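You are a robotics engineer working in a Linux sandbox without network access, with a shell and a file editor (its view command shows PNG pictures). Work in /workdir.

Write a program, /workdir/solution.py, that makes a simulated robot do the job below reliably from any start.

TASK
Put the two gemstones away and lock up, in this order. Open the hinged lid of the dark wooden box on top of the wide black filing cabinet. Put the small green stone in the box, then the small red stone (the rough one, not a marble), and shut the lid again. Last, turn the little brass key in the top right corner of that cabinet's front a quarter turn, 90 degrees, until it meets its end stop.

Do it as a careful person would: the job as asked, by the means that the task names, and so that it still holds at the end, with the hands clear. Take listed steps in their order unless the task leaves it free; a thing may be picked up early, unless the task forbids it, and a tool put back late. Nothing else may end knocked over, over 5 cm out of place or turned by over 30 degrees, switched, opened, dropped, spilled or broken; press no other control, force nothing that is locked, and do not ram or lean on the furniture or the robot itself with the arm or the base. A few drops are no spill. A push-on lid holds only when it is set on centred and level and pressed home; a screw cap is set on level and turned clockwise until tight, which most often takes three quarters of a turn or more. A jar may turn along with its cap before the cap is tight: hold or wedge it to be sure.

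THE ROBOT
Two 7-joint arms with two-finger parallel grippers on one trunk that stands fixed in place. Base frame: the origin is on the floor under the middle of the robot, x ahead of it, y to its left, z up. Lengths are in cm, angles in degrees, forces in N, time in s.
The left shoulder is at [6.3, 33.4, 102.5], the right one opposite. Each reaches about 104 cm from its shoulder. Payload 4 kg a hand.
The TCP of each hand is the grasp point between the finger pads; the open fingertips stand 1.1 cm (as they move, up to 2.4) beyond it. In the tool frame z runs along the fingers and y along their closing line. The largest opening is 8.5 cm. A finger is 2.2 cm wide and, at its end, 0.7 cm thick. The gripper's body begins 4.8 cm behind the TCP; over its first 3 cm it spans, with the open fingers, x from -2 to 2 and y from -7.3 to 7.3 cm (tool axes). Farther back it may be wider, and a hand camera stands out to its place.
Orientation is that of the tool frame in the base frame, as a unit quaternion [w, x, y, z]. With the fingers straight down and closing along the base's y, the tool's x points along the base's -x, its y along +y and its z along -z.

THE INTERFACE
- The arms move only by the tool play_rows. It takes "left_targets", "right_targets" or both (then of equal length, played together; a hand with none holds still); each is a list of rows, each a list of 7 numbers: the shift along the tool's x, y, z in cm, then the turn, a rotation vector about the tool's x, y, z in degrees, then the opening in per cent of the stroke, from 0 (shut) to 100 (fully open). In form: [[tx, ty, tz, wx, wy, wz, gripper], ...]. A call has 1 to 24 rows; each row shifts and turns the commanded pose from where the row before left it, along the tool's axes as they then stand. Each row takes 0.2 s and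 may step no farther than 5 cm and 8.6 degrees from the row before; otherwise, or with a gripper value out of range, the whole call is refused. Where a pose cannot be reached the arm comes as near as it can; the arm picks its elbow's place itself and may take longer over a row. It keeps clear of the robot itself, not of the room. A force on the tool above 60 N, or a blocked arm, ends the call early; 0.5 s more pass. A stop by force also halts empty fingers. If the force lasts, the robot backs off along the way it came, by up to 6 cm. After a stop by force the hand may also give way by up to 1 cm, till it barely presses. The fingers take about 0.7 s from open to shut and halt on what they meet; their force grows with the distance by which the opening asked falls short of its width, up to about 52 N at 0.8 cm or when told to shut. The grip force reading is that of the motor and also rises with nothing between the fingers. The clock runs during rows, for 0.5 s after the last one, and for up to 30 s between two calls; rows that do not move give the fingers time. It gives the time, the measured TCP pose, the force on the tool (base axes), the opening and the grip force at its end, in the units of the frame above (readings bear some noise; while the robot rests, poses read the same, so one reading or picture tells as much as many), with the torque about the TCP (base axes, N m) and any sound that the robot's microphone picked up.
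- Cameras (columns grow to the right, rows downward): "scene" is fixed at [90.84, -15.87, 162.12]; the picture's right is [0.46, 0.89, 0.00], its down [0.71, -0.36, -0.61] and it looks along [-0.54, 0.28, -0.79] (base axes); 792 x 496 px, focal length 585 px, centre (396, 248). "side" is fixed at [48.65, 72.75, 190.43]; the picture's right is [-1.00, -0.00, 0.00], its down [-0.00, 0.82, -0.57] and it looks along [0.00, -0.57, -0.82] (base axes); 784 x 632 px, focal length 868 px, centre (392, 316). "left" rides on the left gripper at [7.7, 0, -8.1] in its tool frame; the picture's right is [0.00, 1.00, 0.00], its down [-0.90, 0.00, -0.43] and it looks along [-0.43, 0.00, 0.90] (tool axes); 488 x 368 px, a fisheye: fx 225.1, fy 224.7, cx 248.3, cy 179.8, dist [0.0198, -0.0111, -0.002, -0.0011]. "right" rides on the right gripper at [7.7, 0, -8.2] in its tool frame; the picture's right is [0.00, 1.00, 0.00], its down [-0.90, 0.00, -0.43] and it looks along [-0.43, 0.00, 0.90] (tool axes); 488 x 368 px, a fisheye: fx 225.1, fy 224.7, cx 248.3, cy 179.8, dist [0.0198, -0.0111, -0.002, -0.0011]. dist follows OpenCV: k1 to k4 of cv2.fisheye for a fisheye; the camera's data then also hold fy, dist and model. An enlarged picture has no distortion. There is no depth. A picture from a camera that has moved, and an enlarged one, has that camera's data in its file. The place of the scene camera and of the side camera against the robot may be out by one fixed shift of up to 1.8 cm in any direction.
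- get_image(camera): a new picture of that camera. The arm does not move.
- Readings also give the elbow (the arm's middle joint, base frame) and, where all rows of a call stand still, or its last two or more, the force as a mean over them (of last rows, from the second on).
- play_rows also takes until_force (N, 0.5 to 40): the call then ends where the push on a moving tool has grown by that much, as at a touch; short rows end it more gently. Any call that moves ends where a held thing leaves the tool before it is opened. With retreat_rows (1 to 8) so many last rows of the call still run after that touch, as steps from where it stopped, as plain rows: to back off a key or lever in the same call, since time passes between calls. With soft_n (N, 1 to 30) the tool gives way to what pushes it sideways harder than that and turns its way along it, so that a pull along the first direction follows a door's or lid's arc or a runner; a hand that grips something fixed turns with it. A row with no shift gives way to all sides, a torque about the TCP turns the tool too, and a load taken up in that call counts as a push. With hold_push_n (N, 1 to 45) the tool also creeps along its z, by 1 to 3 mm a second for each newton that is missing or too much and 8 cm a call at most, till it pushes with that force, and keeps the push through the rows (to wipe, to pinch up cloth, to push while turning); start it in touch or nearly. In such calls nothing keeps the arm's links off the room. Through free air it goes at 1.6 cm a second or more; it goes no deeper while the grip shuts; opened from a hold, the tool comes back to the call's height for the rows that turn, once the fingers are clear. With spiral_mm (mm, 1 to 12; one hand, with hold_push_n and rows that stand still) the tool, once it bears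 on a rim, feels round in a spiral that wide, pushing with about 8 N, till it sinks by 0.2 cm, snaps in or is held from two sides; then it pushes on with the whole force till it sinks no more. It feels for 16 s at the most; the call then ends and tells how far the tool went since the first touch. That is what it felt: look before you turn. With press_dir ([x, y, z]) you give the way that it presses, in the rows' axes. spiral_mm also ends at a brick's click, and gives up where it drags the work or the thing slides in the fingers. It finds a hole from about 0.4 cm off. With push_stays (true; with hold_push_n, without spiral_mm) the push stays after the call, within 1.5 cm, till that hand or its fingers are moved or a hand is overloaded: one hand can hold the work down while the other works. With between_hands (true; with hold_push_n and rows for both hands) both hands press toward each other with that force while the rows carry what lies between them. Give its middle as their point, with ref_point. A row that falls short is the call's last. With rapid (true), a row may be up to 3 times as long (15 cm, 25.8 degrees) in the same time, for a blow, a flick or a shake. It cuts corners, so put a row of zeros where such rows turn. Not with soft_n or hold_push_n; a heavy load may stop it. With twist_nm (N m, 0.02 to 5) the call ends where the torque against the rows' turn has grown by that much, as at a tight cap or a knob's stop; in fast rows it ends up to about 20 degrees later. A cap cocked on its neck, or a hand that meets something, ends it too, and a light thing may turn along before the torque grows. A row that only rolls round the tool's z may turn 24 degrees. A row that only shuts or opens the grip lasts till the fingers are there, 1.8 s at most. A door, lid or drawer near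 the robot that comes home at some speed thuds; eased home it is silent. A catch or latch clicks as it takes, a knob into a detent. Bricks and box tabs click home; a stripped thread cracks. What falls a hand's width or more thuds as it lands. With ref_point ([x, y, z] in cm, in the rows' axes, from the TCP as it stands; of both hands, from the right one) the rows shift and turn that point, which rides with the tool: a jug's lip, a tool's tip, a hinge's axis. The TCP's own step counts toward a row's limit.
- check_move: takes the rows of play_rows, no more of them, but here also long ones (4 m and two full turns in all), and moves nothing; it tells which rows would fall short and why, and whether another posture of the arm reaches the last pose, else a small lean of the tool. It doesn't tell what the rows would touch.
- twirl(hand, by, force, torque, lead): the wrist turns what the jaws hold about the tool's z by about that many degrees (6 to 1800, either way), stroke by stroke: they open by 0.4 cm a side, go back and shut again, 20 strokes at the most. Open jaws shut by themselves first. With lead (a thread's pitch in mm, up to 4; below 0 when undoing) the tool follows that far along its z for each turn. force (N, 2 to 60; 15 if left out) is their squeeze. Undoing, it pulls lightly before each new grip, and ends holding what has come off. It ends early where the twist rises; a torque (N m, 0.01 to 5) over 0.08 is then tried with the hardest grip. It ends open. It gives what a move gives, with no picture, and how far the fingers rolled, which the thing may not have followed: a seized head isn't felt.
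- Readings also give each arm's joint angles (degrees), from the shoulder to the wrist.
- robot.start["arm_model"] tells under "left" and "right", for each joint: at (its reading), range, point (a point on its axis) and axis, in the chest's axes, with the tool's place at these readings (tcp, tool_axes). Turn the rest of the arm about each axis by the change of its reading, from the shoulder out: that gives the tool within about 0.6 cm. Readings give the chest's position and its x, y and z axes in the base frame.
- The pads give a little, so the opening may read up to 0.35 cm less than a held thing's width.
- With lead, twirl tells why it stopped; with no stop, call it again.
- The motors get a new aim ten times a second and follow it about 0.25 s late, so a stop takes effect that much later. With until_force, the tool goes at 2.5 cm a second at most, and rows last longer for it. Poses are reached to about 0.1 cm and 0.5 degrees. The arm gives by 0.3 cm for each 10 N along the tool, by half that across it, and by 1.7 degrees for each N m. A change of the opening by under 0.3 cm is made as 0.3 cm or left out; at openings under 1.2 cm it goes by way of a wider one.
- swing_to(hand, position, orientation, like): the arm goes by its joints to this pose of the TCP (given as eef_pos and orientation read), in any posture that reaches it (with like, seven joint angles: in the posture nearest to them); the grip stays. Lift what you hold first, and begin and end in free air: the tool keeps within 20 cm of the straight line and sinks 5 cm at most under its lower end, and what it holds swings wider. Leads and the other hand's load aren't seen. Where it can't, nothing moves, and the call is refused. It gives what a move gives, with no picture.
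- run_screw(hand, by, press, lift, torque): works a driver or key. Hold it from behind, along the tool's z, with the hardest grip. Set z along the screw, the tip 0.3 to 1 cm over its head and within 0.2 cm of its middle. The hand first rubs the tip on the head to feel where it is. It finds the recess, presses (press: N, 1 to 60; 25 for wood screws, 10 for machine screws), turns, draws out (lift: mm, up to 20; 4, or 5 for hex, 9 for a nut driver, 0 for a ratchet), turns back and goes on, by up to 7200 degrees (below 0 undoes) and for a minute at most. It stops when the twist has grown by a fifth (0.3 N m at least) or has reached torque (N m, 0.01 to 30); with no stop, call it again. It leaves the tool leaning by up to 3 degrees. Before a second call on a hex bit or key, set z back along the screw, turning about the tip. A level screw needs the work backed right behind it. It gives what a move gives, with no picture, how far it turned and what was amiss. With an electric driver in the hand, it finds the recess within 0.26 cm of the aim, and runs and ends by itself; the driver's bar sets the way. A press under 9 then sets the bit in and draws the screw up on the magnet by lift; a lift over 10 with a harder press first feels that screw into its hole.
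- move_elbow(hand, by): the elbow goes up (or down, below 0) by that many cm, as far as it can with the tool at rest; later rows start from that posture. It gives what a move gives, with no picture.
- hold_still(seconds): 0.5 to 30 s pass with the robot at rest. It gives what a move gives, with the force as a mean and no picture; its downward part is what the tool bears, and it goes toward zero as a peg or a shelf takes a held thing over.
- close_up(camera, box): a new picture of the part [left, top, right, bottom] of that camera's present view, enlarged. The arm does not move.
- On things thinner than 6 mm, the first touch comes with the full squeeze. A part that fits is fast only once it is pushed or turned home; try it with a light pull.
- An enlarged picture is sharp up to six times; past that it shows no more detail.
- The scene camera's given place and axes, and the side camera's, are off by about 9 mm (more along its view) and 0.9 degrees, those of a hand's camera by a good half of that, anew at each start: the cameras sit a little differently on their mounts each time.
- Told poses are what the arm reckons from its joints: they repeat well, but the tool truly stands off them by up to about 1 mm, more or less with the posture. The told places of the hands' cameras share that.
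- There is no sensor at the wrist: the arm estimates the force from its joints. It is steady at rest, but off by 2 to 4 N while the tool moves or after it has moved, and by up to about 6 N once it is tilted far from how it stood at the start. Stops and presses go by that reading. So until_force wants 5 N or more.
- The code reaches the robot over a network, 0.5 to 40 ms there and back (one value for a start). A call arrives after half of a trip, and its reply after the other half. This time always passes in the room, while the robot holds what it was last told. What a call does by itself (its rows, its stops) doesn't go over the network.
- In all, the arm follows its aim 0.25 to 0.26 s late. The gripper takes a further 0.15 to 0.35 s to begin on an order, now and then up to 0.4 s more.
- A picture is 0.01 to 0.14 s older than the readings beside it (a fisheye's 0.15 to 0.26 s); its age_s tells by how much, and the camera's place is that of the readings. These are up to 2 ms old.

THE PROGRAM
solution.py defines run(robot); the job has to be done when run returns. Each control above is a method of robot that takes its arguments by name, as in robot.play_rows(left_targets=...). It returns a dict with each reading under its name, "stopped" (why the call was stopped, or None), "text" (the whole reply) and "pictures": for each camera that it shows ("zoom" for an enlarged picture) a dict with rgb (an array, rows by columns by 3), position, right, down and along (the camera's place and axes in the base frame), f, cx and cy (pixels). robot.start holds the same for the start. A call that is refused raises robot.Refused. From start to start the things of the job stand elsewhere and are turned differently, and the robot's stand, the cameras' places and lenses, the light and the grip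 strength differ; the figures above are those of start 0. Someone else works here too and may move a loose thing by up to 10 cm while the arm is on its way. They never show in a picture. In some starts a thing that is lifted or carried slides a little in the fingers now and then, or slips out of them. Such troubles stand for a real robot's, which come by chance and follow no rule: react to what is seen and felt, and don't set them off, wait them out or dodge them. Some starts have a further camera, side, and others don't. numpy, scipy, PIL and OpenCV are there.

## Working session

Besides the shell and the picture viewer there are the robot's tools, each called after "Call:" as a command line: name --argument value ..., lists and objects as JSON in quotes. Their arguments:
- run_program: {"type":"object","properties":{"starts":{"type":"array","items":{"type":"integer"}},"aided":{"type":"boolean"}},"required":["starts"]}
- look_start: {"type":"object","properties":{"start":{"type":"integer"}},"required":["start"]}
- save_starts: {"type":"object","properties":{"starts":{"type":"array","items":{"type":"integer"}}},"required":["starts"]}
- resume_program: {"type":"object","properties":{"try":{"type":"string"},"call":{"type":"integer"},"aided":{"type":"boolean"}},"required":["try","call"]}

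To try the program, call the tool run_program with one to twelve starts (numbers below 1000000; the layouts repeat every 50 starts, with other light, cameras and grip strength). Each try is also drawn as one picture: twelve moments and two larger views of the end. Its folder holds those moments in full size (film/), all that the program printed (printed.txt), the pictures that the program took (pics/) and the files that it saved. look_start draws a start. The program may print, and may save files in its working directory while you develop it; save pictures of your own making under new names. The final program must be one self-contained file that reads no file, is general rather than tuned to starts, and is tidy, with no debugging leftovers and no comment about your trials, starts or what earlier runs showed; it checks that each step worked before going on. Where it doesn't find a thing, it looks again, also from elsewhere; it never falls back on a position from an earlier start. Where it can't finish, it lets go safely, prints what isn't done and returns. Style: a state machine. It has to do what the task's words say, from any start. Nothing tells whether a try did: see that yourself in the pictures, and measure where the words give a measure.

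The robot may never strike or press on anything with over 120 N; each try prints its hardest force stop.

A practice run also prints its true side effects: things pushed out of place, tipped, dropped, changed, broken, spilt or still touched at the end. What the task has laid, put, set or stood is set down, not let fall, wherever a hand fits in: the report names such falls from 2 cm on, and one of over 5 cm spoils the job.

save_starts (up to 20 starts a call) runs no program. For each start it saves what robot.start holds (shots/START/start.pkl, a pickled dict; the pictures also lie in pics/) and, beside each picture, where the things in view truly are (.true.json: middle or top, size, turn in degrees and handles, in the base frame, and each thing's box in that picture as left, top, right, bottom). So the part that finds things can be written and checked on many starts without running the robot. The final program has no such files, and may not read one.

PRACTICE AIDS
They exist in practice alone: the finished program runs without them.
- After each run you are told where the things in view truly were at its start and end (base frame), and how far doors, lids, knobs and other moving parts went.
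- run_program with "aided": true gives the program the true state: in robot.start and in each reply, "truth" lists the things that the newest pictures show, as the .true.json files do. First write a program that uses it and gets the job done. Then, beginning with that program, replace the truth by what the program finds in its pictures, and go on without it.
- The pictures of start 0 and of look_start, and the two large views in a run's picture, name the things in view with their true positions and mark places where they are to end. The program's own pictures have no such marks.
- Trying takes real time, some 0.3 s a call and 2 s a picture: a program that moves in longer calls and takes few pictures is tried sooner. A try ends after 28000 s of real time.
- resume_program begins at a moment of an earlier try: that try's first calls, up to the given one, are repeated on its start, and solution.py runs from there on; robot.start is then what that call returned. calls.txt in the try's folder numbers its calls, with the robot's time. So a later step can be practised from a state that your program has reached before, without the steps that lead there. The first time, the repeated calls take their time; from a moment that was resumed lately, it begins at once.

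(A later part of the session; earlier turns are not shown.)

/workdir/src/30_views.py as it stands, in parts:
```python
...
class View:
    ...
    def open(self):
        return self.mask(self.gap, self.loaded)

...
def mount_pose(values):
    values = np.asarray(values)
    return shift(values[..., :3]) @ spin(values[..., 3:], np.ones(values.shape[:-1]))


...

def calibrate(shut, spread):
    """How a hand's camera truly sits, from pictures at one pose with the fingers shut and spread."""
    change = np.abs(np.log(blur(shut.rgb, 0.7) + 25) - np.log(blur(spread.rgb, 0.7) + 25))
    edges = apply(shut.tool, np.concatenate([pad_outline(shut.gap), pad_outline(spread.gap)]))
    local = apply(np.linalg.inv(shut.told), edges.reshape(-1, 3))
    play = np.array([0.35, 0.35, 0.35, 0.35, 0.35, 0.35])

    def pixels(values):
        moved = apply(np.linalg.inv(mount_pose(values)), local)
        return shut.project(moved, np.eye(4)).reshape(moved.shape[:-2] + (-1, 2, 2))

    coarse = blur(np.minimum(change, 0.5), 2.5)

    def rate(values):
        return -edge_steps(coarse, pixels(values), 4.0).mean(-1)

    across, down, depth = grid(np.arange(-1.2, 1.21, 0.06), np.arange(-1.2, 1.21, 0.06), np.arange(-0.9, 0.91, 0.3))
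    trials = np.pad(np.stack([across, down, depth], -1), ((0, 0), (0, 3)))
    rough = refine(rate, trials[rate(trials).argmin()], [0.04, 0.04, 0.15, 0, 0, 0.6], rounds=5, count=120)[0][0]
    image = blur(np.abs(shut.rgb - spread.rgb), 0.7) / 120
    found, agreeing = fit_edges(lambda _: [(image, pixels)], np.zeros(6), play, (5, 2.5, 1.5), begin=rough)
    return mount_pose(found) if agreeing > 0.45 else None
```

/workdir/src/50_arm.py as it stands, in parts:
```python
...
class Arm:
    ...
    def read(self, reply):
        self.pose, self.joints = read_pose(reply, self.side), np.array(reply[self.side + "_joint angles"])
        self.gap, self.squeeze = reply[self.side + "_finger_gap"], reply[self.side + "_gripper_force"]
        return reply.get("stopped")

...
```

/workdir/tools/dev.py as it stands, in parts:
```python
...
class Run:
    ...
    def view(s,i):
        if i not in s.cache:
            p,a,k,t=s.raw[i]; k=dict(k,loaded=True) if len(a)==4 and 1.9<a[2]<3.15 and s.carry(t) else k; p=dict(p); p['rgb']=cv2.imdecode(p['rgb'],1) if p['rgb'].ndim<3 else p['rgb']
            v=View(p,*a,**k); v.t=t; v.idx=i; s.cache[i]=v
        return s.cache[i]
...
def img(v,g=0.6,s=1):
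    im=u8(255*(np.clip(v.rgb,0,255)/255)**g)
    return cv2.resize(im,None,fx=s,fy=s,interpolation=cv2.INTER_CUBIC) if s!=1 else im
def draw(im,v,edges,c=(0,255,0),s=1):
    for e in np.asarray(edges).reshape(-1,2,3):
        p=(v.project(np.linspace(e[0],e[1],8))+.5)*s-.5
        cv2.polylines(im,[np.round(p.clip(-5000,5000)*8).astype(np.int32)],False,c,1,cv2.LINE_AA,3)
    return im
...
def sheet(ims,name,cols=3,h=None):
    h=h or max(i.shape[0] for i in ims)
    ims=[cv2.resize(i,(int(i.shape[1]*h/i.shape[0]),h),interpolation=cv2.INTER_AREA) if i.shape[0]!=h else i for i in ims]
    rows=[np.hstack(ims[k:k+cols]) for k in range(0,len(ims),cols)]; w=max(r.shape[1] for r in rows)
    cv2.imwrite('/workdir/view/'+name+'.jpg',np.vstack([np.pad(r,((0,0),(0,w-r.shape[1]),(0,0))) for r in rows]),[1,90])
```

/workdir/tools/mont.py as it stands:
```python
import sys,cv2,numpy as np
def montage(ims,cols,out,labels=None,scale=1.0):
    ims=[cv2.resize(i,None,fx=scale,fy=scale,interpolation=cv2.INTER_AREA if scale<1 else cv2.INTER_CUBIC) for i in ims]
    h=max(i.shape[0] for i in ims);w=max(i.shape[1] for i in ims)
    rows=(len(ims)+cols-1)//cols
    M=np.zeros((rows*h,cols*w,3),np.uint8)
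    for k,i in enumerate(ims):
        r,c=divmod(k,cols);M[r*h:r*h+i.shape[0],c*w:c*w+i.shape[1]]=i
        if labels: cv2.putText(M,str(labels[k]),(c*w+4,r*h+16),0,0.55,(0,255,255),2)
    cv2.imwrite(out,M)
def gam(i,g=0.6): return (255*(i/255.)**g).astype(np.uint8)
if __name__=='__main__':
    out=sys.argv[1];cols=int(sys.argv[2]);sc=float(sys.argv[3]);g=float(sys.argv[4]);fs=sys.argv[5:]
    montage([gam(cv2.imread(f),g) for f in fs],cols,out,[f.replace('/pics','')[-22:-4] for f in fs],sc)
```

```bash
cd /workdir; for d in runs/01*; do if grep -q "left the tool\|not in the fingers" $d/log.txt 2>/dev/null; then echo == $d; grep -n -B7 -A14 "TROUBLE.*\(left the tool\|not in the fingers\)" $d/log.txt | grep -E "swing|rows|TROUBLE|find_stowed|plan_stow" | sed -e 's/  */ /g' -e 's/; the commanded.*//' | cut -c1-170; fi; done; ls runs/013_start52 runs/013_start52/film
```

```text
== runs/010_start5
35- 51.1 #28 .rows r 1 g49 F [1.5, -2.6, 0.8] T [0.33, 0.39, 0.39] gap 4.2 0.1 
37- 54.5 #32 .rows r 3 g49 F [0.7, -3.1, 0.4] T [0.34, 0.02, 0.18] gap 4.2 0.1 
39- 59.2 #37 .rows r 9 g49 F [1.0, -1.9, 1.0] T [0.31, 0.17, 0.36] gap 4.2 0.1 
40- 60.5 #38 .rows r 1 g32 F [-0.5, -2.1, 1.1] T [0.25, -0.03, 0.32] gap 2.96 19.1 
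41- 65.2 #39 .rows r 24 g32 F [0.2, -2.2, 2.2] T [-0.18, 0.43, 0.27] gap 2.72 0.0 stopped in row 22 (right hand): the held thing left the tool
42: 65.2 #39 TROUBLE the lid did not follow (stopped in row 22 (right hand): the held thing left the tool
44- 67.4 #41 .rows r 1 g44 F [0.6, -2.4, 2.4] T [-0.18, 0.45, 0.34] gap 3.76 0.1 
45- 69.1 #42 .rows r 2 g44 F [-0.6, -3.2, 3.2] T [-0.14, 0.48, 0.33] gap 3.76 0.0 
49- 71.5 #43 .swing r [ 79. -7. 101.] dq 1 
50- 73.6 #44 .swing r [ 70. 0. 108.] dq 0 
51- 75.1 #45 .rows r 1 g100 F [0.9, -1.6, 0.1] T [0.29, 0.19, 0.15] gap 8.52 0.0 
54- 78.7 #48 .swing r [ 79. -30. 105.] dq 1 
149- 205.5 #112 .rows r 1 g49 F [-0.6, -2.8, 0.4] T [0.23, 0.31, 0.21] gap 4.16 0.0 
151- 208.2 #116 .rows r 3 g49 F [0.9, -2.2, 2.1] T [-0.21, 0.37, 0.41] gap 4.16 0.1 
153- 212.2 #121 .rows r 8 g49 F [-1.3, -2.1, 1.8] T [-0.2, 0.35, 0.07] gap 4.16 0.1 
154- 213.9 #122 .rows r 1 g32 F [-0.3, -1.2, 2.1] T [-0.14, 0.35, 0.06] gap 2.88 18.9 
155- 219.9 #123 .rows r 24 g32 F [1.2, -2.5, 0.3] T [0.45, 0.24, 0.52] gap 2.76 0.5 stopped in row 24 (right hand): the held thing left the tool
156: 219.9 #123 TROUBLE the lid did not follow (stopped in row 24 (right hand): the held thing left the tool
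158- 222.3 #125 .rows r 1 g44 F [1.2, -3.3, 0.6] T [0.49, 0.22, 0.38] gap 3.76 0.1 
159- 223.3 #126 .rows r 2 g44 F [1.5, -2.7, 2.3] T [0.22, 0.54, 0.35] gap 3.76 0.0 
163- 226.6 #127 .swing r [ 76. 4. 106.] dq 0 
164- 229.2 #128 .swing r [ 64. 3. 116.] dq 1 
165- 232.8 #129 .swing r [ 69. 0. 115.] dq 3 
166- 234.4 #130 .rows r 1 g100 F [1.5, -3.4, 0.5] T [0.51, 0.22, 0.18] gap 8.52 0.0 
169- 238.5 #133 .swing r [ 89. -21. 111.] dq 0 
== runs/010_start6
64- 89.5 #56 .rows r 4 g65 F [-0.6, -0.4, -0.2] T [0.13, -0.12, 0.08] gap 5.53 0.1 
65- 91.7 #57 .rows r 8 g65 F [0.6, 0.0, -0.8] T [-0.03, 0.03, 0.13] gap 5.53 0.1 
67- 94.3 #60 .rows r 1 g0 F [-0.2, -0.2, 1.5] T [0.04, -0.18, -0.02] gap 3.12 47.5 
68- 95.6 #61 .rows r 4 g0 F [1.3, -3.1, -2.1] T [0.5, -0.09, 0.07] gap 0.0 38.9 stopped in row 4 (right hand): the held thing left the tool
69: 95.6 #61 TROUBLE the stone is not in the fingers
74- 100.5 #63 .swing r [ 50. -4. 108.] dq 2 
75- 102.9 #64 .swing r [ 50. -9. 112.] dq 0 
76- 104.7 #65 .swing r [ 58. -0. 114.] dq 0 
77- 106.5 #66 .swing r [ 65. 5. 114.] dq 1 
78- 108.2 #67 .rows r 1 g100 F [0.9, -0.4, -3.6] T [0.09, -0.26, 0.17] gap 8.52 0.0 
83- 112.4 #70 .swing r [ 57. -1. 110.] dq 0 
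== runs/011_start10
102- 137.3 #83 .swing r [65. -4. 84.] dq 1 
103- 138.5 #84 .rows r 1 g70 F [1.1, 1.5, -2.1] T [-0.04, 0.13, -0.05] gap 6.04 0.1 
105- 140.9 #87 .rows r 4 g70 F [-1.2, 1.9, 0.3] T [-0.25, -0.06, -0.32] gap 6.04 0.1 
106- 143.0 #88 .rows r 8 g70 F [1.8, 3.5, -0.6] T [-0.26, 0.14, -0.15] gap 6.04 0.0 
107- 145.6 #91 .rows r 1 g0 F [0.7, 3.0, 0.5] T [-0.16, 0.12, -0.19] gap 0.0 35.2 
108: 145.6 #91 TROUBLE the stone is not in the fingers
110- 147.8 #93 .rows r 1 g12 F [0.8, 3.1, 0.5] T [-0.17, 0.14, -0.2] gap 1.0 0.0 
111- 149.3 #94 .rows r 5 g12 F [0.8, 0.6, 0.0] T [0.02, 0.18, -0.19] gap 1.0 0.0 
115- 153.7 #95 .swing r [ 70. 9. 109.] dq 1 
116- 155.2 #96 .rows r 1 g100 F [0.2, -0.6, -0.5] T [0.23, -0.05, -0.05] gap 8.52 0.0 
119- 158.5 #99 .swing r [ 81. -22. 116.] dq 0 
== runs/011_start6
218- 512.8 #139 .swing r [ 65. 4. 105.] dq 1 
220- 513.9 #142 find_stowed [67] None red true [63.9, 16.4, 72.9] 151.0 0.0s 
222- 513.9 #142 plan_stow r Plan c1.0 gap2.4 0.037807181269294624 q[28. 53. 1. 51. -6. 66. 6.] green 0.6s 
224- 518.5 #143 .swing r [67. 2. 90.] dq 29 stopped (right hand): the held thing left the tool
225: 518.5 #143 TROUBLE the right arm was stopped on its way (stopped (right hand): the held thing left the tool
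230- 521.9 #145 .swing r [ 61. -2. 118.] dq 0 
231- 523.5 #146 .rows r 1 g100 F [0.3, 0.5, -0.7] T [0.0, -0.07, 0.0] gap 8.52 0.1 
234- 527.0 #149 .swing r [ 56. 19. 105.] dq 0 
== runs/012_start18
40- 52.5 #32 .rows r 1 g49 F [1.5, -0.4, -1.4] T [0.01, 0.17, 0.08] gap 4.12 0.1 
42- 56.8 #36 .rows r 3 g49 F [1.6, -0.5, -0.9] T [0.03, 0.17, 0.15] gap 4.12 0.0 
44- 63.0 #41 .rows r 9 g49 F [1.5, 0.7, -0.3] T [-0.19, 0.34, 0.14] gap 4.12 0.0 
45- 64.4 #42 .rows r 1 g32 F [1.1, -0.5, -1.6] T [0.06, 0.15, 0.22] gap 2.92 16.7 
46- 70.5 #43 .rows r 24 g32 F [4.0, 0.6, -1.2] T [0.02, -0.01, 0.47] gap 2.88 3.1 stopped in row 24 (right hand): the held thing left the tool
47: 70.5 #43 TROUBLE the lid did not follow (stopped in row 24 (right hand): the held thing left the tool
49- 72.6 #45 .rows r 1 g46 F [2.8, -0.1, -0.3] T [0.01, -0.02, 0.52] gap 3.84 0.0 
50- 73.5 #46 .rows r 2 g46 F [2.1, 0.5, -0.3] T [0.21, 0.05, 0.31] gap 3.84 0.0 
54- 75.6 #47 .swing r [ 82. -12. 93.] dq 1 
55- 77.6 #48 .swing r [ 81. -11. 99.] dq 0 
56- 79.1 #49 .rows r 1 g100 F [2.0, 0.2, -0.4] T [0.08, 0.26, 0.21] gap 8.53 0.0 
58- 80.2 #52 TROUBLE the box is not where it was
== runs/012_start5
39- 57.1 #31 .rows r 1 g49 F [0.0, -3.2, -0.3] T [0.37, -0.04, 0.29] gap 4.12 0.0 
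41- 61.3 #35 .rows r 3 g49 F [1.7, -2.2, 1.1] T [0.33, 0.16, 0.23] gap 4.12 0.0 
43- 67.9 #40 .rows r 9 g49 F [1.7, -2.8, 0.2] T [0.44, 0.27, 0.43] gap 4.12 0.0 
44- 69.6 #41 .rows r 1 g32 F [0.5, -3.1, 0.7] T [0.41, 0.28, 0.43] gap 2.96 18.7 
45- 74.7 #42 .rows r 24 g32 F [0.2, -2.8, 1.9] T [-0.09, 0.38, 0.58] gap 2.8 0.3 stopped in row 23 (right hand): the held thing left the tool
46: 74.7 #42 TROUBLE the lid did not follow (stopped in row 23 (right hand): the held thing left the tool
48- 76.9 #44 .rows r 1 g45 F [1.1, -3.0, 2.1] T [-0.09, 0.39, 0.61] gap 3.8 0.0 
49- 78.6 #45 .rows r 2 g45 F [0.2, -3.9, 3.6] T [-0.18, 0.47, 0.55] gap 3.8 0.1 
53- 84.1 #46 .swing r [ 85. -11. 104.] dq 1 
54- 85.6 #47 .rows r 1 g100 F [1.6, -2.6, 1.7] T [0.37, 0.27, 0.24] gap 8.52 0.2 
56- 86.7 #50 find_stowed [11] None green true [65.7, 10.7, 72.9] 22.0 0.0s 
57- 86.7 #50 find_stowed [12] None red true [58.4, 2.6, 72.9] 46.0 0.0s 
191- 301.8 #157 .rows r 1 g49 F [-0.3, -2.3, 1.3] T [-0.14, 0.22, 0.23] gap 4.2 0.1 
193- 306.0 #161 .rows r 3 g49 F [-1.4, -2.1, 1.0] T [-0.13, 0.27, -0.04] gap 4.2 0.1 
195- 312.4 #166 .rows r 8 g49 F [-1.3, -1.2, 3.8] T [-0.42, 0.41, 0.03] gap 4.2 0.1 
196- 313.7 #167 .rows r 1 g32 F [-1.8, -1.1, 3.2] T [-0.42, 0.3, -0.02] gap 2.96 18.5 
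197- 317.6 #168 .rows r 24 g32 F [0.9, -3.4, 0.8] T [0.33, 0.05, 0.32] gap 2.6 0.1 stopped in row 16 (right hand): the held thing left the tool
198: 317.6 #168 TROUBLE the lid did not follow (stopped in row 16 (right hand): the held thing left the tool
200- 319.6 #170 .rows r 1 g45 F [1.2, -3.3, 0.7] T [0.34, 0.08, 0.34] gap 3.8 0.0 
201- 320.6 #171 .rows r 2 g45 F [-0.6, -4.4, 2.0] T [0.2, 0.2, 0.33] gap 3.8 0.1 
205- 323.8 #172 .swing r [84. -0. 99.] dq 0 
206- 325.8 #173 .swing r [ 78. -2. 103.] dq 0 
207- 327.9 #174 .swing r [ 81. 0. 107.] dq 2 
208- 329.4 #175 .rows r 1 g100 F [1.1, -3.0, 0.4] T [0.45, 0.16, 0.44] gap 8.52 0.0 
== runs/013_start14
95- 132.1 #81 .rows r 1 g0 F [0.0, -0.2, 1.6] T [0.11, -0.09, -0.26] gap 2.73 50.6 
96- 133.7 #82 .rows r 5 g0 F [-0.4, 0.1, -1.1] T [-0.11, -0.09, -0.21] gap 2.73 50.9 
98- 133.7 #82 plan_stow r Plan c1.0 gap2.7 0.06234712549606484 q[ 9. 61. -14. 38. 4. 69. 35.] green 0.6s 
100- 136.5 #83 .swing r [69. 8. 89.] dq 1 
101- 137.8 #84 .swing r [ 75. -4. 103.] dq 23 stopped (right hand): the held thing left the tool
102: 137.8 #84 TROUBLE the right arm was stopped on its way (stopped (right hand): the held thing left the tool
107- 141.1 #86 .swing r [ 73. -5. 112.] dq 0 
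108- 143.3 #87 .rows r 1 g100 F [-2.1, 0.7, -0.9] T [-0.48, -0.31, -0.37] gap 8.53 0.1 
110- 144.3 #90 find_stowed [20] None green true [84.8, 15.9, 72.9] 14.0 0.0s 
111- 144.3 #90 find_stowed [21] None red true [62.8, 6.7, 72.9] -82.0 0.0s 
115- 149.1 #91 .swing r [ 68. 2. 114.] dq 1 
174- 217.0 #136 .rows r 5 g0 F [-1.5, 0.5, -1.4] T [-0.05, -0.22, -0.27] gap 3.13 50.4 
176- 217.0 #136 plan_stow r Plan c1.3 gap3.1 0.14452864453415637 q[ 14. 66. 1. 24. -13. 80. 48.] red 0.7s 
178- 220.1 #137 .swing r [64. 13. 97.] dq 1 
179- 221.6 #138 .swing r [ 69. 10. 107.] dq 0 
180- 222.8 #139 .swing r [78. -9. 90.] dq 7 stopped (right hand): the held thing left the tool
181: 222.8 #139 TROUBLE the right arm was stopped on its way (stopped (right hand): the held thing left the tool
186- 225.5 #141 .swing r [ 78. -19. 110.] dq 0 
187- 227.0 #142 .rows r 1 g100 F [0.5, -0.7, -0.9] T [0.1, -0.14, -0.27] gap 8.47 0.1 
189- 228.0 #145 find_stowed [36] [ 80.22 -11.94 73.67] green true [80.0, -12.1, 73.7] 23.0 0.0s 
190- 228.0 #145 find_stowed [37] None red true [85.4, -0.2, 72.9] 131.0 0.0s 
194- 232.2 #146 .swing r [ 69. 5. 102.] dq 1 
== runs/013_start52
80- 101.5 #66 .rows r 1 g0 F [-0.2, 1.7, 4.1] T [-0.42, 0.09, -0.1] gap 3.13 53.1 
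81- 103.0 #67 .rows r 5 g0 F [-0.2, 1.5, -0.9] T [-0.33, -0.01, 0.14] gap 3.09 52.6 
83- 103.0 #67 plan_stow r Plan c0.7 gap3.1 0.007955681993034596 q[ 25. 59. -8. 39. 4. 97. 112.] green 0.6s 
85- 105.7 #68 .swing r [69. 8. 91.] dq 12 stopped (right hand): the held thing left the tool
86: 105.7 #68 TROUBLE the right arm was stopped on its way (stopped (right hand): the held thing left the tool
91- 109.0 #70 .swing r [ 57. -4. 105.] dq 1 
92- 110.8 #71 .rows r 1 g100 F [-2.0, 1.1, -1.6] T [-0.14, -0.23, -0.2] gap 8.53 0.1 
94- 111.8 #74 find_stowed [18] None green true [18.5, 47.5, 0.9] 111.0 0.0s 
95- 111.8 #74 find_stowed [19] None red true [69.3, -1.7, 72.9] 0.0 0.0s 
99- 116.1 #75 .swing r [ 71. -8. 117.] dq 1 
== runs/013_start55
== runs/013_start68
== runs/013_start76
runs/013_start52:
calls.txt
film
film.png
log.txt
pics
printed.txt
solution.py
views.pkl

runs/013_start52/film:
00_0s.png
01_20s.png
02_38s.png
03_59s.png
04_79s.png
05_97s.png
06_116s.png
07_137s.png
08_161s.png
09_193s.png
10_232s.png
11_264s.png
```

```bash
cd /workdir; sed -n 55,130p runs/010_start6/log.txt | grep -E "stone|stowed|STONE|rows|swing" | sed -e 's/  */ /g' -e 's/; the commanded.*//' | cut -c1-170 | head -40; echo; sed -n 200,260p runs/011_start6/log.txt | grep -E "stone|stowed|STONE|rows|swing" | sed -e 's/  */ /g' -e 's/; the commanded.*//' | cut -c1-170 | head -40; echo; grep -n -B6 -A12 -E "gap (0\.0|0\.[0-9]+) [0-9]" runs/012_start3/log.txt | sed -e 's/  */ /g' -e 's/; the commanded.*//' | cut -c1-170 | sed -n 20,80p
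```

```text
 80.0 #50 .swing r [43. -3. 97.] dq 0 
 82.8 #51 .swing r [41. -7. 97.] dq 0 
 85.0 #52 .swing r [49. 3. 83.] dq 1 
 86.4 #53 .rows r 1 g65 F [0.3, -0.8, -1.3] T [0.12, -0.09, 0.15] gap 5.53 0.0 
 87.4 #55 measure_stone [12] ([52.32 3.26 72.92], 83.49) green true [52.4, 3.1, 72.9] 118.0 0.0s 
 89.5 #56 .rows r 4 g65 F [-0.6, -0.4, -0.2] T [0.13, -0.12, 0.08] gap 5.53 0.1 
 91.7 #57 .rows r 8 g65 F [0.6, 0.0, -0.8] T [-0.03, 0.03, 0.13] gap 5.53 0.1 
 92.7 #59 measure_stone [13] ([52.6 3.22 72.92], 87.39) green true [52.4, 3.1, 72.9] 118.0 0.0s 
 94.3 #60 .rows r 1 g0 F [-0.2, -0.2, 1.5] T [0.04, -0.18, -0.02] gap 3.12 47.5 
 95.6 #61 .rows r 4 g0 F [1.3, -3.1, -2.1] T [0.5, -0.09, 0.07] gap 0.0 38.9 stopped in row 4 (right hand): the held thing left the tool
 95.6 #61 TROUBLE the stone is not in the fingers
 100.5 #63 .swing r [ 50. -4. 108.] dq 2 
 102.9 #64 .swing r [ 50. -9. 112.] dq 0 
 104.7 #65 .swing r [ 58. -0. 114.] dq 0 
 106.5 #66 .swing r [ 65. 5. 114.] dq 1 
 108.2 #67 .rows r 1 g100 F [0.9, -0.4, -3.6] T [0.09, -0.26, 0.17] gap 8.52 0.0 
 112.4 #70 .swing r [ 57. -1. 110.] dq 0 
 115.0 #71 .swing r [ 45. -7. 106.] dq 1 
 116.0 #73 find_stone [17] None green true [17.0, -15.8, 0.9] 73.0 0.0s 
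 116.0 #73 find_stone [18] [63.52 16.47 72.92] red true [63.9, 16.4, 72.9] 151.0 0.0s 
 119.9 #74 .swing r [ 67. -6. 102.] dq 0 
 120.9 #77 find_stowed [20] None green true [17.0, -15.8, 0.9] 73.0 0.0s 
 120.9 #77 find_stowed [21] None red true [63.9, 16.4, 72.9] 151.0 0.0s 
 120.9 #77 FETCH_STONE
 125.2 #78 .swing r [ 73. -2. 107.] dq 0 
 126.2 #80 find_stone [22] None green true [17.0, -15.8, 0.9] 73.0 0.0s 
 128.2 #81 .swing r [ 54. 14. 106.] dq 0 
 129.2 #83 find_stone [23] None green true [17.0, -15.8, 0.9] 73.0 0.0s 
 131.1 #84 .swing r [ 71. 9. 100.] dq 0 
 133.5 #85 .swing r [ 89. -12. 97.] dq 2 
 134.6 #87 find_stone [24] None green true [17.0, -15.8, 0.9] 73.0 0.1s 
 138.0 #88 .swing r [ 81. -2. 101.] dq 0 
 140.4 #89 .swing r [ 78. 5. 102.] dq 1 
 142.1 #90 .swing r [76. 17. 97.] dq 0 
 143.1 #92 find_stone [25] None green true [17.0, -15.8, 0.9] 73.0 0.1s 
 145.9 #93 .swing r [ 78. 13. 118.] dq 1 
 146.9 #95 find_stone [26] None green true [17.0, -15.8, 0.9] 73.0 0.1s 
 146.9 #95 TROUBLE the green stone is not in sight
 150.7 #97 .swing r [ 65. 5. 114.] dq 0 

 453.0 #132 .swing r [ 62. 24. 104.] dq 0 
 477.9 #135 .swing r [ 63. 14. 119.] dq 1 
 479.7 #136 .swing r [ 61. 0. 128.] dq 1 
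 480.8 #138 find_stone [65] [64.45 15.69 72.92] red true [63.9, 16.4, 72.9] 151.0 0.1s 
 512.8 #139 .swing r [ 65. 4. 105.] dq 1 
 513.9 #142 find_stowed [67] None red true [63.9, 16.4, 72.9] 151.0 0.0s 
 513.9 #142 STOW_STONE
 518.5 #143 .swing r [67. 2. 90.] dq 29 stopped (right hand): the held thing left the tool
 521.9 #145 .swing r [ 61. -2. 118.] dq 0 
 523.5 #146 .rows r 1 g100 F [0.3, 0.5, -0.7] T [0.0, -0.07, 0.0] gap 8.52 0.1 
 527.0 #149 .swing r [ 56. 19. 105.] dq 0 
 528.1 #151 find_stone [71] None green true [66.8, 1.3, 73.6] -154.0 0.0s 
 528.1 #151 find_stone [72] [63.95 16.19 72.92] red true [63.9, 16.4, 72.9] 151.0 0.0s 
 538.2 #152 .swing r [ 62. -7. 106.] dq 1 
 539.2 #155 find_stowed [74] None green true [66.8, 1.3, 73.6] -154.0 0.0s 
 539.2 #155 find_stowed [75] None red true [63.9, 16.4, 72.9] 151.0 0.0s 
 539.2 #155 LOCATE_STONE
 544.1 #156 .swing r [ 71. -4. 117.] dq 0 
 545.1 #158 find_stone [76] None green true [66.8, 1.3, 73.6] -154.0 0.0s 
 547.4 #159 .swing r [ 57. 12. 107.] dq 1 
 548.4 #161 find_stone [77] None green true [66.8, 1.3, 73.6] -154.0 0.0s 
 552.0 #162 .swing r [ 48. -7. 118.] dq 1 
 553.0 #164 find_stone [78] None green true [66.8, 1.3, 73.6] -154.0 0.1s 

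20- 35.5 #22 plan_look r Plan c3.2 gap0.0 2 q[29. 22. -7. 56. 6. 60. -5.] 0.1s 
21- 35.5 #22 plan_transit r 1 0.0s 
22- 37.6 #23 .swing r [ 63. 3. 126.] dq 1 
23- 38.6 #25 find_cabinet [1] [ 56.49 -17.82 72. ] 0.4s 
```

```bash
cd /workdir; cat runs/013_start52/printed.txt | head -20; sed -n 60,72p runs/013_start52/calls.txt | cut -c1-300
```

```text
stow_stone: the right arm was stopped on its way (stopped (right hand): the held thing left the tool; the commanded pose is now the measured one)
locate_stone: the green stone is not in sight
locate_stone: the green stone is not in sight
locate_stone: the green stone is not in sight
locate_stone: the green stone is not in sight
locate_stone: the green stone is not in sight
Not done: the green stone is not in the box; the red stone is not in the box; the lid is not shut; the key is not turned
60 95.5 s hold_still
61 95.5 s close_up
62 97.0 s play_rows
63 98.9 s play_rows
64 99.9 s hold_still
65 99.9 s close_up
66 101.5 s play_rows
67 103.0 s play_rows
68 105.7 s swing_to
69 106.7 s hold_still
70 109.0 s swing_to
71 110.8 s play_rows
72 111.8 s hold_still
```

```bash
cd /workdir; for d in runs/012_* runs/011_* runs/013_* runs/010_*; do echo "$d: $(grep -c STOW_STONE $d/log.txt) $(grep TROUBLE $d/log.txt | sed -e 's/.*TROUBLE//' | cut -c1-50 | sort | uniq -c | tr '\n' ';')"; done | cut -c1-260; awk '/PICK_STONE/{c++} c>=1' runs/012_start3/log.txt | grep -v -E "plan_look|plan_transit"| sed -e 's/  */ /g' | cut -c1-200 | head -60
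```

```text
runs/012_start18: 2       1  the box is not where it was;      1  the lid did not follow (stopped in row 24 (right ;
runs/012_start19: 2 
runs/012_start23: 2 
runs/012_start25: 2 
runs/012_start26: 2 
runs/012_start28: 2 
runs/012_start3: 1       5  the green stone is not in sight;
runs/012_start5: 2       1  the lid did not follow (stopped in row 16 (right ;      1  the lid did not follow (stopped in row 23 (right ;
runs/011_start10: 2       1  the stone is not in the fingers;
runs/011_start11: 2       1  the green stone is not where it was;
runs/011_start12: 2       1  the box is not in sight;      1  the green stone is not where it was;
runs/011_start13: 2 
runs/011_start15: 2 
runs/011_start2: 2       5  neither arm can get there;
runs/011_start6: 2       3  the box is not in sight;      1  the box is not where it was;      4  the green stone is not in sight;      1  the green stone is not where it was;      1  the right arm was stopped on its way (stopped (ri;
runs/011_start9: 3       1  the box is not where it was;      1  the key stands 38 degrees short of its stop;
runs/013_start14: 3       5  neither arm can get there;      2  the right arm was stopped on its way (stopped (ri;
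runs/013_start32: 2       1  the red stone is not where it was;
runs/013_start35: 2 
runs/013_start52: 1       5  the green stone is not in sight;      1  the right arm was stopped on its way (stopped (ri;
runs/013_start53: 0       5  the left camera does not see the fingers clearly;
runs/013_start55: 2       1  the box is not where it was;      1  the green stone is not where it was;
runs/013_start68: 2 
runs/013_start76: 2       1  the box is not where it was;
runs/010_start1: 2       4  the key stands 10 degrees short of its stop;      1  the key stands 11 degrees short of its stop;
runs/010_start2: 1 
runs/010_start3: 2 
runs/010_start4: 2 
runs/010_start5: 2       4  the key stands 10 degrees short of its stop;      1  the key stands 8 degrees short of its stop;      1  the lid did not follow (stopped in row 22 (right ;      1  the lid did not follow (stopped in row 24 (right ;
runs/010_start6: 0       4  the green stone is not in sight;      1  the stone is not in the fingers;
runs/010_start7: 2       3  the key stands 10 degrees short of its stop;      1  the key stands 7 degrees short of its stop;      1  the key stands 9 degrees short of its stop;
runs/010_start8: 2       1  the key stands 10 degrees short of its stop;      4  the key stands 11 degrees short of its stop;
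 91.9 #55 PICK_STONE
 91.9 #55 plan_pick r Plan c0.5 gap5.0 ((258.0), (0)) q[ 39. 56. 19. 57. -16. 69. -124.] green 0.4s 
 91.9 #55 plan_stow r Plan c7.8 gap2.8 2.183875568044384 q[ 9. 59. -18. 51. 29. 34. -21.] green 3.8s 
 91.9 #55 plan_pick l Plan c0.8 gap5.0 ((258.0), (0)) q[ 27. 56. -10. 57. 9. 68. 66.] green 0.4s 
 91.9 #55 plan_stow l Plan c14.9 gap2.8 3.9368532644857757 q[ 33. 61. 16. 50. -32. 24. 15.] green 3.7s 
 103.9 #56 .swing r [60. 0. 84.] dq 0 
 105.2 #57 .rows r 1 g59 F [-0.3, 1.3, -2.8] T [0.0, 0.17, 0.1] gap 5.05 0.1 
 106.2 #59 find_stone [15] [60.27 0.42 72.92] green true [60.5, 0.5, 72.9] 66.0 0.0s 
 107.5 #60 .rows r 3 g59 F [1.4, 2.0, 0.6] T [-0.32, 0.14, 0.01] gap 5.05 0.1 
 109.4 #61 .rows r 7 g59 F [-1.4, 2.0, -0.8] T [-0.31, -0.23, 0.06] gap 5.05 0.1 
 110.4 #63 find_stone [16] [60.52 0.42 72.92] green true [60.5, 0.5, 72.9] 66.0 0.0s 
 112.0 #64 .rows r 1 g0 F [-1.5, 2.0, -0.7] T [-0.3, -0.23, 0.08] gap 2.55 52.5 
 113.9 #65 .rows r 7 g0 F [-0.9, 0.5, -1.2] T [0.02, -0.11, 0.11] gap 2.55 52.8 
 113.9 #65 STOW_STONE
 113.9 #65 plan_stow r Plan c9.8 gap2.5 3.422779571490065 q[ 26. 62. 27. 40. -16. 47. -2.] green 3.8s 
 113.9 #65 plan_stow l Plan c14.6 gap2.5 3.9852725420155797 q[ 22. 58. -13. 62. 43. 18. -31.] green 4.2s 
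 113.9 #66 REFUSED swing_to it found no way there; nothing moved
 126.2 #67 .swing r [78. -5. 86.] dq 1 
 130.0 #68 .swing r [ 88. -12. 93.] dq 1 
 131.0 #71 track_box [17] Box true[ 90.3 -10.8 146. 81. ] err[ 0.2 -0.1 0.4 -0.5] tab[-0.03 -0.06 0.05] 2.1s score [0.84 0.91]
 134.4 #72 .rows r 4 g0 F [0.1, -1.3, 2.7] T [0.3, 0.24, 0.18] gap 2.55 53.2 
 138.3 #73 .rows r 17 g0 F [1.2, -1.0, 0.2] T [0.17, 0.26, -0.01] gap 2.55 53.4 
 139.5 #74 .rows r 1 g40 F [1.1, -1.3, 0.6] T [0.05, 0.2, 0.02] gap 3.46 0.1 
 141.3 #75 .rows r 6 g40 F [0.8, -0.2, 0.4] T [0.02, 0.25, 0.01] gap 3.46 0.0 
 141.3 #75 INSPECT
 142.7 #76 .swing r [ 84. -7. 102.] dq 1 
 144.2 #77 .rows r 1 g100 F [1.0, -1.8, 1.3] T [0.13, 0.17, 0.15] gap 8.51 0.0 
 145.2 #80 track_box [18] Box true[ 90.3 -10.8 146. 81. ] err[ 0.2 -0.1 0.3 -0.7] tab[-0.03 -0.11 0.07] 2.1s score [0.89]
 145.2 #80 find_stowed [19] None green true [90.1, -9.0, 73.6] -90.0 0.0s 
 145.2 #80 find_stowed [20] None red true [69.5, -3.7, 72.9] -73.0 0.0s 
 145.2 #80 LOCATE_STONE
 150.8 #81 .swing r [ 67. 1. 115.] dq 1 
 151.8 #83 find_stone [21] None green true [90.1, -9.0, 73.6] -90.0 0.0s 
 155.1 #84 .swing r [ 79. -25. 114.] dq 1 
 156.1 #86 find_stone [22] None green true [90.1, -9.0, 73.6] -90.0 0.0s 
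 159.3 #87 .swing r [67. 12. 99.] dq 2 
 160.3 #89 find_stone [23] None green true [90.1, -9.0, 73.6] -90.0 0.1s 
 162.7 #90 .swing r [ 69. -1. 101.] dq 1 
 165.5 #91 .swing r [ 65. -16. 102.] dq 1 
 166.5 #93 find_stone [24] None green true [90.1, -9.0, 73.6] -90.0 0.1s 
 171.7 #94 .swing r [ 45. 6. 110.] dq 1 
 172.7 #96 find_stone [25] None green true [90.1, -9.0, 73.6] -90.0 0.1s 
 172.7 #96 TROUBLE the green stone is not in sight
 172.7 #96 RECOVER
 173.8 #97 INSPECT
 175.6 #98 .swing r [ 65. 2. 104.] dq 0 
 177.3 #99 .swing r [ 81. -10. 96.] dq 1 
 178.3 #102 track_box [26] Box true[ 90.3 -10.8 146. 81. ] err[ 0.2 -0.1 0.5 -0.5] tab[-0.03 -0.13 0.12] 1.9s score [0.93]
 178.3 #102 find_stowed [27] None green true [90.1, -9.0, 73.6] -90.0 0.0s 
 178.3 #102 find_stowed [28] None red true [69.5, -3.7, 72.9] -73.0 0.0s 
 178.3 #102 LOCATE_STONE
 184.0 #103 .swing r [ 76. -3. 103.] dq 2 
 186.3 #104 .swing r [ 65. 5. 109.] dq 0 
 187.3 #106 find_stone [29] None green true [90.1, -9.0, 73.6] -90.0 0.0s 
 190.2 #107 .swing r [ 78. -15. 117.] dq 0 
 191.2 #109 find_stone [30] None green true [90.1, -9.0, 73.6] -90.0 0.0s 
 196.3 #110 .swing r [ 76. -33. 104.] dq 1 
 197.3 #112 find_stone [31] None green true [90.1, -9.0, 73.6] -90.0 0.1s 
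 200.6 #113 .swing r [ 71. -7. 111.] dq 0 
 203.6 #114 .swing r [ 56. 13. 121.] dq 1 
```

```bash
cd /workdir; for d in runs/012_* runs/011_* runs/013_* runs/010_*; do echo "${d#runs/}: $(grep -E "\.rows . [0-9]+ g0 " $d/log.txt | sed -e 's/.*gap //' | awk '$1>1.2{printf "%s/%d ",$1,$2}')"; done
```

```text
012_start18: 2.56/59 2.56/59 2.56/60 2.56/60 3.13/59 3.13/60 3.13/59 3.13/59 
012_start19: 2.61/42 2.61/43 2.61/42 2.61/42 3.04/42 3.04/42 3.04/42 3.04/43 
012_start23: 2.55/44 2.55/43 2.55/43 2.55/43 3.91/43 3.91/44 3.91/43 3.91/43 
012_start25: 2.56/48 2.56/48 2.56/48 2.56/49 3.96/49 3.96/48 3.96/48 3.93/48 
012_start26: 2.59/42 2.59/42 2.59/43 2.55/42 3.92/42 3.92/43 3.92/42 3.92/42 
012_start28: 2.57/59 2.57/60 2.57/59 2.57/59 3.53/58 3.53/58 3.53/58 3.53/58 
012_start3: 2.55/52 2.55/52 2.55/53 2.55/53 
012_start5: 2.6/50 2.6/51 2.6/50 2.56/50 3.12/50 3.12/50 3.12/50 3.12/51 
011_start10: 2.52/43 2.52/43 2.52/43 2.52/43 3.96/43 3.96/42 3.96/43 3.96/43 
011_start11: 2.56/47 2.56/47 2.56/47 2.56/47 3.08/48 3.08/47 3.08/48 3.08/47 
011_start12: 2.56/50 2.56/50 2.56/51 2.56/50 3.91/50 3.91/50 3.91/49 3.91/50 
011_start13: 2.56/61 2.56/60 2.56/60 2.56/60 3.14/60 3.14/60 3.14/60 3.14/60 
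011_start15: 2.56/47 2.56/47 2.56/47 2.56/47 3.92/47 3.92/47 3.92/47 3.92/47 
011_start2: 3.43/43 3.43/43 3.43/43 3.43/43 3.07/43 3.07/43 3.07/44 3.07/43 
011_start6: 2.52/47 2.52/47 
011_start9: 2.64/43 2.64/42 2.64/42 2.64/43 3.0/43 3.0/42 3.0/42 3.0/43 
013_start14: 2.73/50 2.73/50 2.55/50 2.55/0 2.55/50 2.55/50 3.13/50 3.13/50 
013_start32: 2.56/42 2.56/42 2.56/42 2.56/42 3.6/42 3.6/41 3.6/41 3.6/41 
013_start35: 2.65/46 2.65/46 2.56/45 2.56/45 3.11/46 3.11/45 3.11/45 3.11/45 
013_start52: 3.13/53 3.09/52 
013_start53: 
013_start55: 2.56/57 2.56/57 2.56/57 2.56/58 3.12/58 3.12/58 3.12/58 3.12/57 
013_start68: 2.55/59 2.55/58 2.55/59 2.55/59 3.12/58 3.12/58 3.12/58 3.12/58 
013_start76: 2.57/54 2.57/54 2.57/54 2.57/55 3.93/53 3.93/53 3.93/54 3.93/54 
010_start1: 2.75/52 2.75/52 2.75/53 2.75/52 3.07/52 3.07/51 3.07/53 3.07/53 
010_start2: 3.23/43 3.17/43 3.17/43 3.17/43 
010_start3: 3.04/52 2.93/46 2.93/46 2.93/46 3.72/52 3.72/52 3.72/52 3.53/52 
010_start4: 2.62/50 2.62/49 2.62/49 2.62/49 3.92/49 3.92/49 3.92/49 3.92/50 
010_start5: 2.76/51 2.76/50 2.76/50 2.76/50 3.04/50 3.04/50 3.04/51 3.04/51 
010_start6: 3.12/47 
010_start7: 3.08/45 2.88/46 2.88/46 2.88/46 3.08/45 3.08/46 3.08/45 3.08/45 
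010_start8: 2.76/46 2.76/46 2.76/47 2.76/47 3.55/47 3.55/46 3.55/47 3.55/47 
```

```bash
cd /workdir; cat > /tmp/c53.py <<'E'
exec(open('/workdir/tools/dev.py').read())
r=Run('013_start53')
print(len(r.raw))
ims=[img(r.view(i),1) for i in range(min(7,len(r.raw)))]
sheet(ims,'c53',4,400)
E
python3 /tmp/c53.py; head -30 runs/013_start53/log.txt | cut -c1-150
```

```text
18
   0.0 #0 PREPARE
   0.0 #0   plan_transit r  1 0.0s 
   4.6 #1   .swing r [ 39. -25. 110.] dq 1 
   9.1 #2   .swing r [ 34. -33. 112.] dq 1 
  10.8 #3   .rows r 1 g0 F [1.2, -1.3, 1.5] T [0.08, 0.21, 0.13] gap 0.0 44.9 
  13.3 #6   .rows r 1 g100 F [1.2, -1.4, 1.5] T [0.1, 0.2, 0.13] gap 8.52 0.1 
  14.3 #8   calibrate   [ 0.31 -0.46  0.29] 0.3s 
  14.3 #9   plan_transit l  1 0.0s 
  19.2 #10   .swing l [ 40.  24. 114.] dq 0 
  23.8 #11   .swing l [ 34.  33. 112.] dq 1 
  25.5 #12   .rows l 1 g0 F [1.2, 0.1, -1.1] T [0.11, 0.11, -0.02] gap 0.0 44.6 
  28.0 #15   .rows l 1 g100 F [1.2, 0.1, -1.0] T [0.1, 0.11, -0.04] gap 8.48 0.0 
  29.0 #17   calibrate   None 0.2s 
  29.0 #17 TROUBLE the left camera does not see the fingers clearly
  29.0 #17 RECOVER
  30.2 #18 PREPARE
  30.2 #18   plan_transit r  1 0.0s 
  30.9 #19   .swing r [ 34. -33. 112.] dq 1 
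  30.9 #19   plan_transit l  1 0.0s 
  31.7 #20   .swing l [ 34.  33. 112.] dq 1 
  33.4 #21   .rows l 1 g0 F [1.2, 0.1, -1.0] T [0.12, 0.12, -0.03] gap 0.0 44.7 
  35.9 #24   .rows l 1 g100 F [1.3, 0.1, -1.0] T [0.12, 0.13, -0.02] gap 8.52 0.0 
  36.9 #26   calibrate   None 0.3s 
  36.9 #26 TROUBLE the left camera does not see the fingers clearly
  36.9 #26 RECOVER
  38.2 #27 PREPARE
  38.2 #27   plan_transit r  1 0.0s 
  38.9 #28   .swing r [ 34. -33. 112.] dq 1 
  38.9 #28   plan_transit l  1 0.0s 
  39.6 #29   .swing l [ 34.  33. 112.] dq 1 
```

View /workdir/view/c53.jpg

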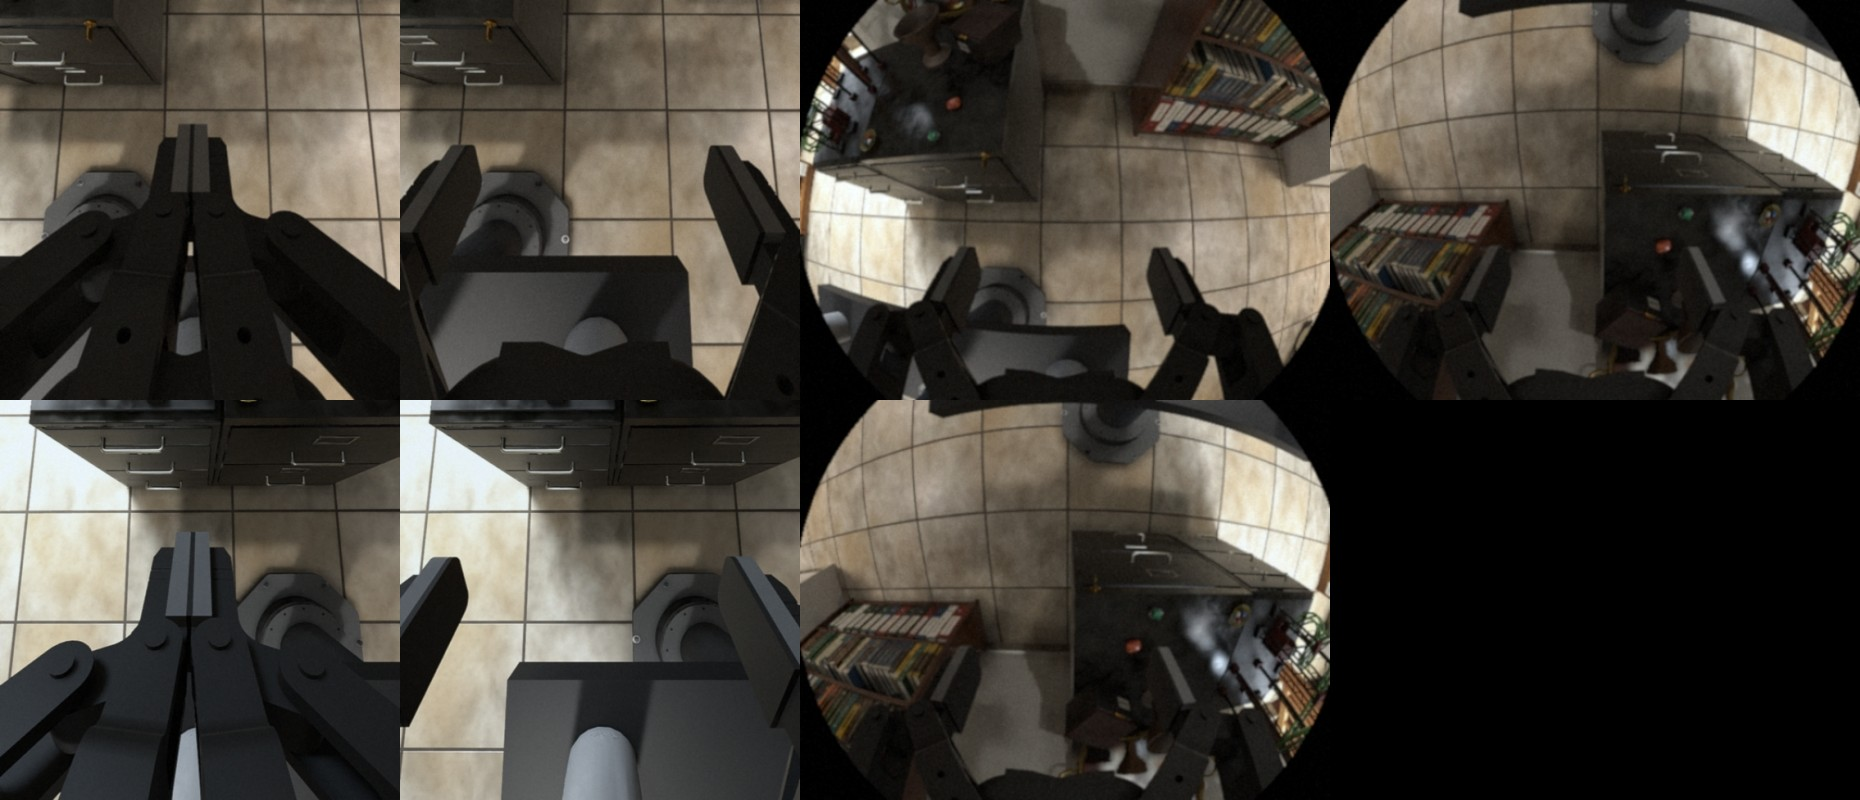

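```bash
cd /workdir; cat > /tmp/c53.py <<'E'
exec(open('/workdir/tools/dev.py').read())
import inspect
src=open('/workdir/src/30_views.py').read(); src=src[src.index('def calibrate'):]
exec(src.replace('def calibrate','def cal2').replace("return mount_pose(found) if agreeing > 0.45 else None","return found,agreeing,rough,edges"))
r=Run('013_start53')
a,b=r.view(4),r.view(5)
f,ag,rough,edges=cal2(a,b); print(f,ag,rough)
ims=[]
for v in (a,b):
    im=img(v,.7,1.5); draw(im,v,edges,(0,0,255),1.5); v.pose=v.told@mount_pose(f); draw(im,v,edges,(0,255,0),1.5); ims.append(im)
sheet(ims,'c53',2)
for d in sorted(glob.glob('/workdir/runs/01*')):
    d=os.path.basename(d)
    try: r=Run(d)
    except Exception: continue
    out=[]
    for i in range(min(8,len(r.raw)-1)):
        if r.raw[i][1][2:3] and r.raw[i][1][2]<0.1 and len(out)<2:
            f,ag,rough,edges=cal2(r.view(i),r.view(i+1)); out.append(f'{f} {ag:.2f}')
    print(d,*out)
E
python3 /tmp/c53.py
```

```text
[ 0.79 -0.99 -0.13  0.15  0.2   0.13] 0.43632811307907104 [ 0.88 -1.32 -0.44  0.    0.   -0.84]
010_start1 [ 0.11  0.   -0.47  0.11  0.16  0.36] 1.00 [ 0.18 -0.07 -0.23 -0.03  0.1   0.13] 0.81
010_start2 [-0.23  0.34  0.82  0.1  -0.1   0.07] 0.82 [ 0.13 -0.52  0.23  0.21 -0.19 -0.39] 0.83
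010_start3 [-0.59  0.03  0.87  0.25  0.04  0.5 ] 0.81 [ 0.08  0.26  0.11 -0.01 -0.02 -0.24] 0.75
010_start4 [ 0.03 -0.69  0.38  0.24  0.04  0.16] 0.87 [ 0.49 -0.24  0.61  0.17  0.19  0.34] 0.77
010_start5 [ 0.27 -0.13  0.16  0.27  0.12  0.16] 0.98 [ 0.41 -0.24 -0.32  0.04  0.11  0.02] 0.60
010_start6 [ 0.15 -0.05  0.71  0.24  0.04  0.17] 0.92 [-0.01 -0.04  0.59  0.08 -0.06 -0.08] 0.83
010_start7 [ 0.4  -0.3  -0.26  0.21  0.04 -0.06] 0.97 [ 0.13  0.13 -0.04 -0.06 -0.01 -0.13] 0.95
010_start8 [ 0.85 -0.11 -0.54  0.15  0.16  0.14] 0.81 [ 0.45  0.05  0.04 -0.02  0.18  0.22] 0.88
011_start10 [ 0.13 -0.19 -0.1   0.28  0.09  0.2 ] 1.00 [-0.57 -0.38  0.29  0.23 -0.21 -0.16] 0.75
011_start11 [-0.65 -0.3   1.45 -0.01 -0.28  0.  ] 0.57 [ 0.1  -0.34 -0.63  0.12 -0.12 -0.23] 0.75
011_start12 [ 0.15 -0.26  0.03  0.27  0.08  0.21] 1.00 [-0.29  0.09 -0.14 -0.07 -0.07  0.19] 0.81
011_start13 [ 0.21 -0.76  0.66  0.37  0.13 -0.15] 0.75 [ 0.15  0.32  0.23  0.11 -0.08 -0.11] 0.80
011_start15 [-0.43  0.06  0.31  0.17 -0.09  0.07] 0.99 [0.4  0.22 0.   0.1  0.02 0.03] 0.78
011_start2 [-0.23  0.34  0.82  0.1  -0.1   0.07] 0.82 [ 0.13 -0.51  0.24  0.19 -0.18 -0.35] 0.84
011_start6 [ 0.13 -0.06  0.73  0.21  0.03  0.1 ] 0.91 [-0.04 -0.03  0.55  0.11 -0.05 -0.01] 0.84
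011_start9 [-0.13 -0.29  0.64  0.28  0.05  0.06] 0.86 [-0.26 -0.6  -0.12  0.1   0.04  0.38] 0.59
012_start18 [-0.11  0.07 -0.6   0.15 -0.03  0.28] 0.99 [-0.45  0.13  0.62  0.07 -0.23 -0.45] 0.86
012_start19 [-0.04 -0.01 -0.19  0.04  0.06  0.22] 0.86 [-0.07  0.51 -0.34 -0.17 -0.07 -0.07] 0.79
012_start23 [-0.01 -0.68  0.77  0.27  0.01 -0.21] 0.56 [-1.02  0.45 -0.07  0.03 -0.09  0.57] 0.71
012_start25 [ 0.26  0.29 -0.86  0.05  0.03  0.05] 0.90 [-0.11 -0.08 -1.14 -0.01 -0.05 -0.01] 0.66
012_start26 [-0.06 -0.16 -0.48  0.17  0.    0.16] 0.87 [-0.01  0.11  0.45  0.11 -0.05  0.11] 0.83
012_start28 [-0.64 -0.17  0.32  0.14 -0.1  -0.11] 0.70 [-0.32  0.05 -0.6  -0.1   0.07  0.42] 0.84
012_start3 [-0.59  0.02  0.86  0.24  0.03  0.46] 0.80 [ 0.07  0.28  0.14  0.08 -0.05 -0.18] 0.73
012_start5 [ 0.26 -0.12  0.2   0.27  0.09  0.03] 0.98 [ 0.43 -0.23 -0.3   0.04  0.11  0.04] 0.66
013_start14 [ 0.27 -0.19 -0.02  0.17  0.   -0.05] 1.00 [-0.49  0.24 -0.37  0.09 -0.09  0.22] 0.86
013_start32 [-0.45 -0.25  0.77  0.2  -0.18 -0.37] 0.92 [ 0.28  0.08 -0.68 -0.19 -0.06 -0.2 ] 0.92
013_start35 [-0.01 -0.34  0.25  0.31 -0.11 -0.4 ] 0.99 [-0.46 -0.08 -0.49 -0.05 -0.11 -0.19] 0.79
013_start52 [ 0.63 -0.01  0.45  0.17  0.34  0.26] 1.00 [ 0.45  0.09 -0.94 -0.05  0.19  0.1 ] 0.95
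013_start53 [ 0.31 -0.46  0.29  0.2   0.16 -0.09] 0.85 [ 0.79 -0.99 -0.13  0.15  0.2   0.13] 0.44
013_start55 [-0.14 -0.02 -0.42  0.17  0.08  0.01] 0.98 [-0.02  0.17  0.96  0.17  0.    0.05] 0.83
013_start68 [-0.15 -0.4  -0.53  0.21 -0.04  0.09] 0.96 [ 0.31 -0.15 -0.45 -0.03  0.23  0.23] 0.73
013_start76 [ 0.6  -0.12  0.41  0.22  0.13  0.13] 0.74 [-0.24  0.1  -0.91  0.08 -0.13 -0.07] 0.90
```

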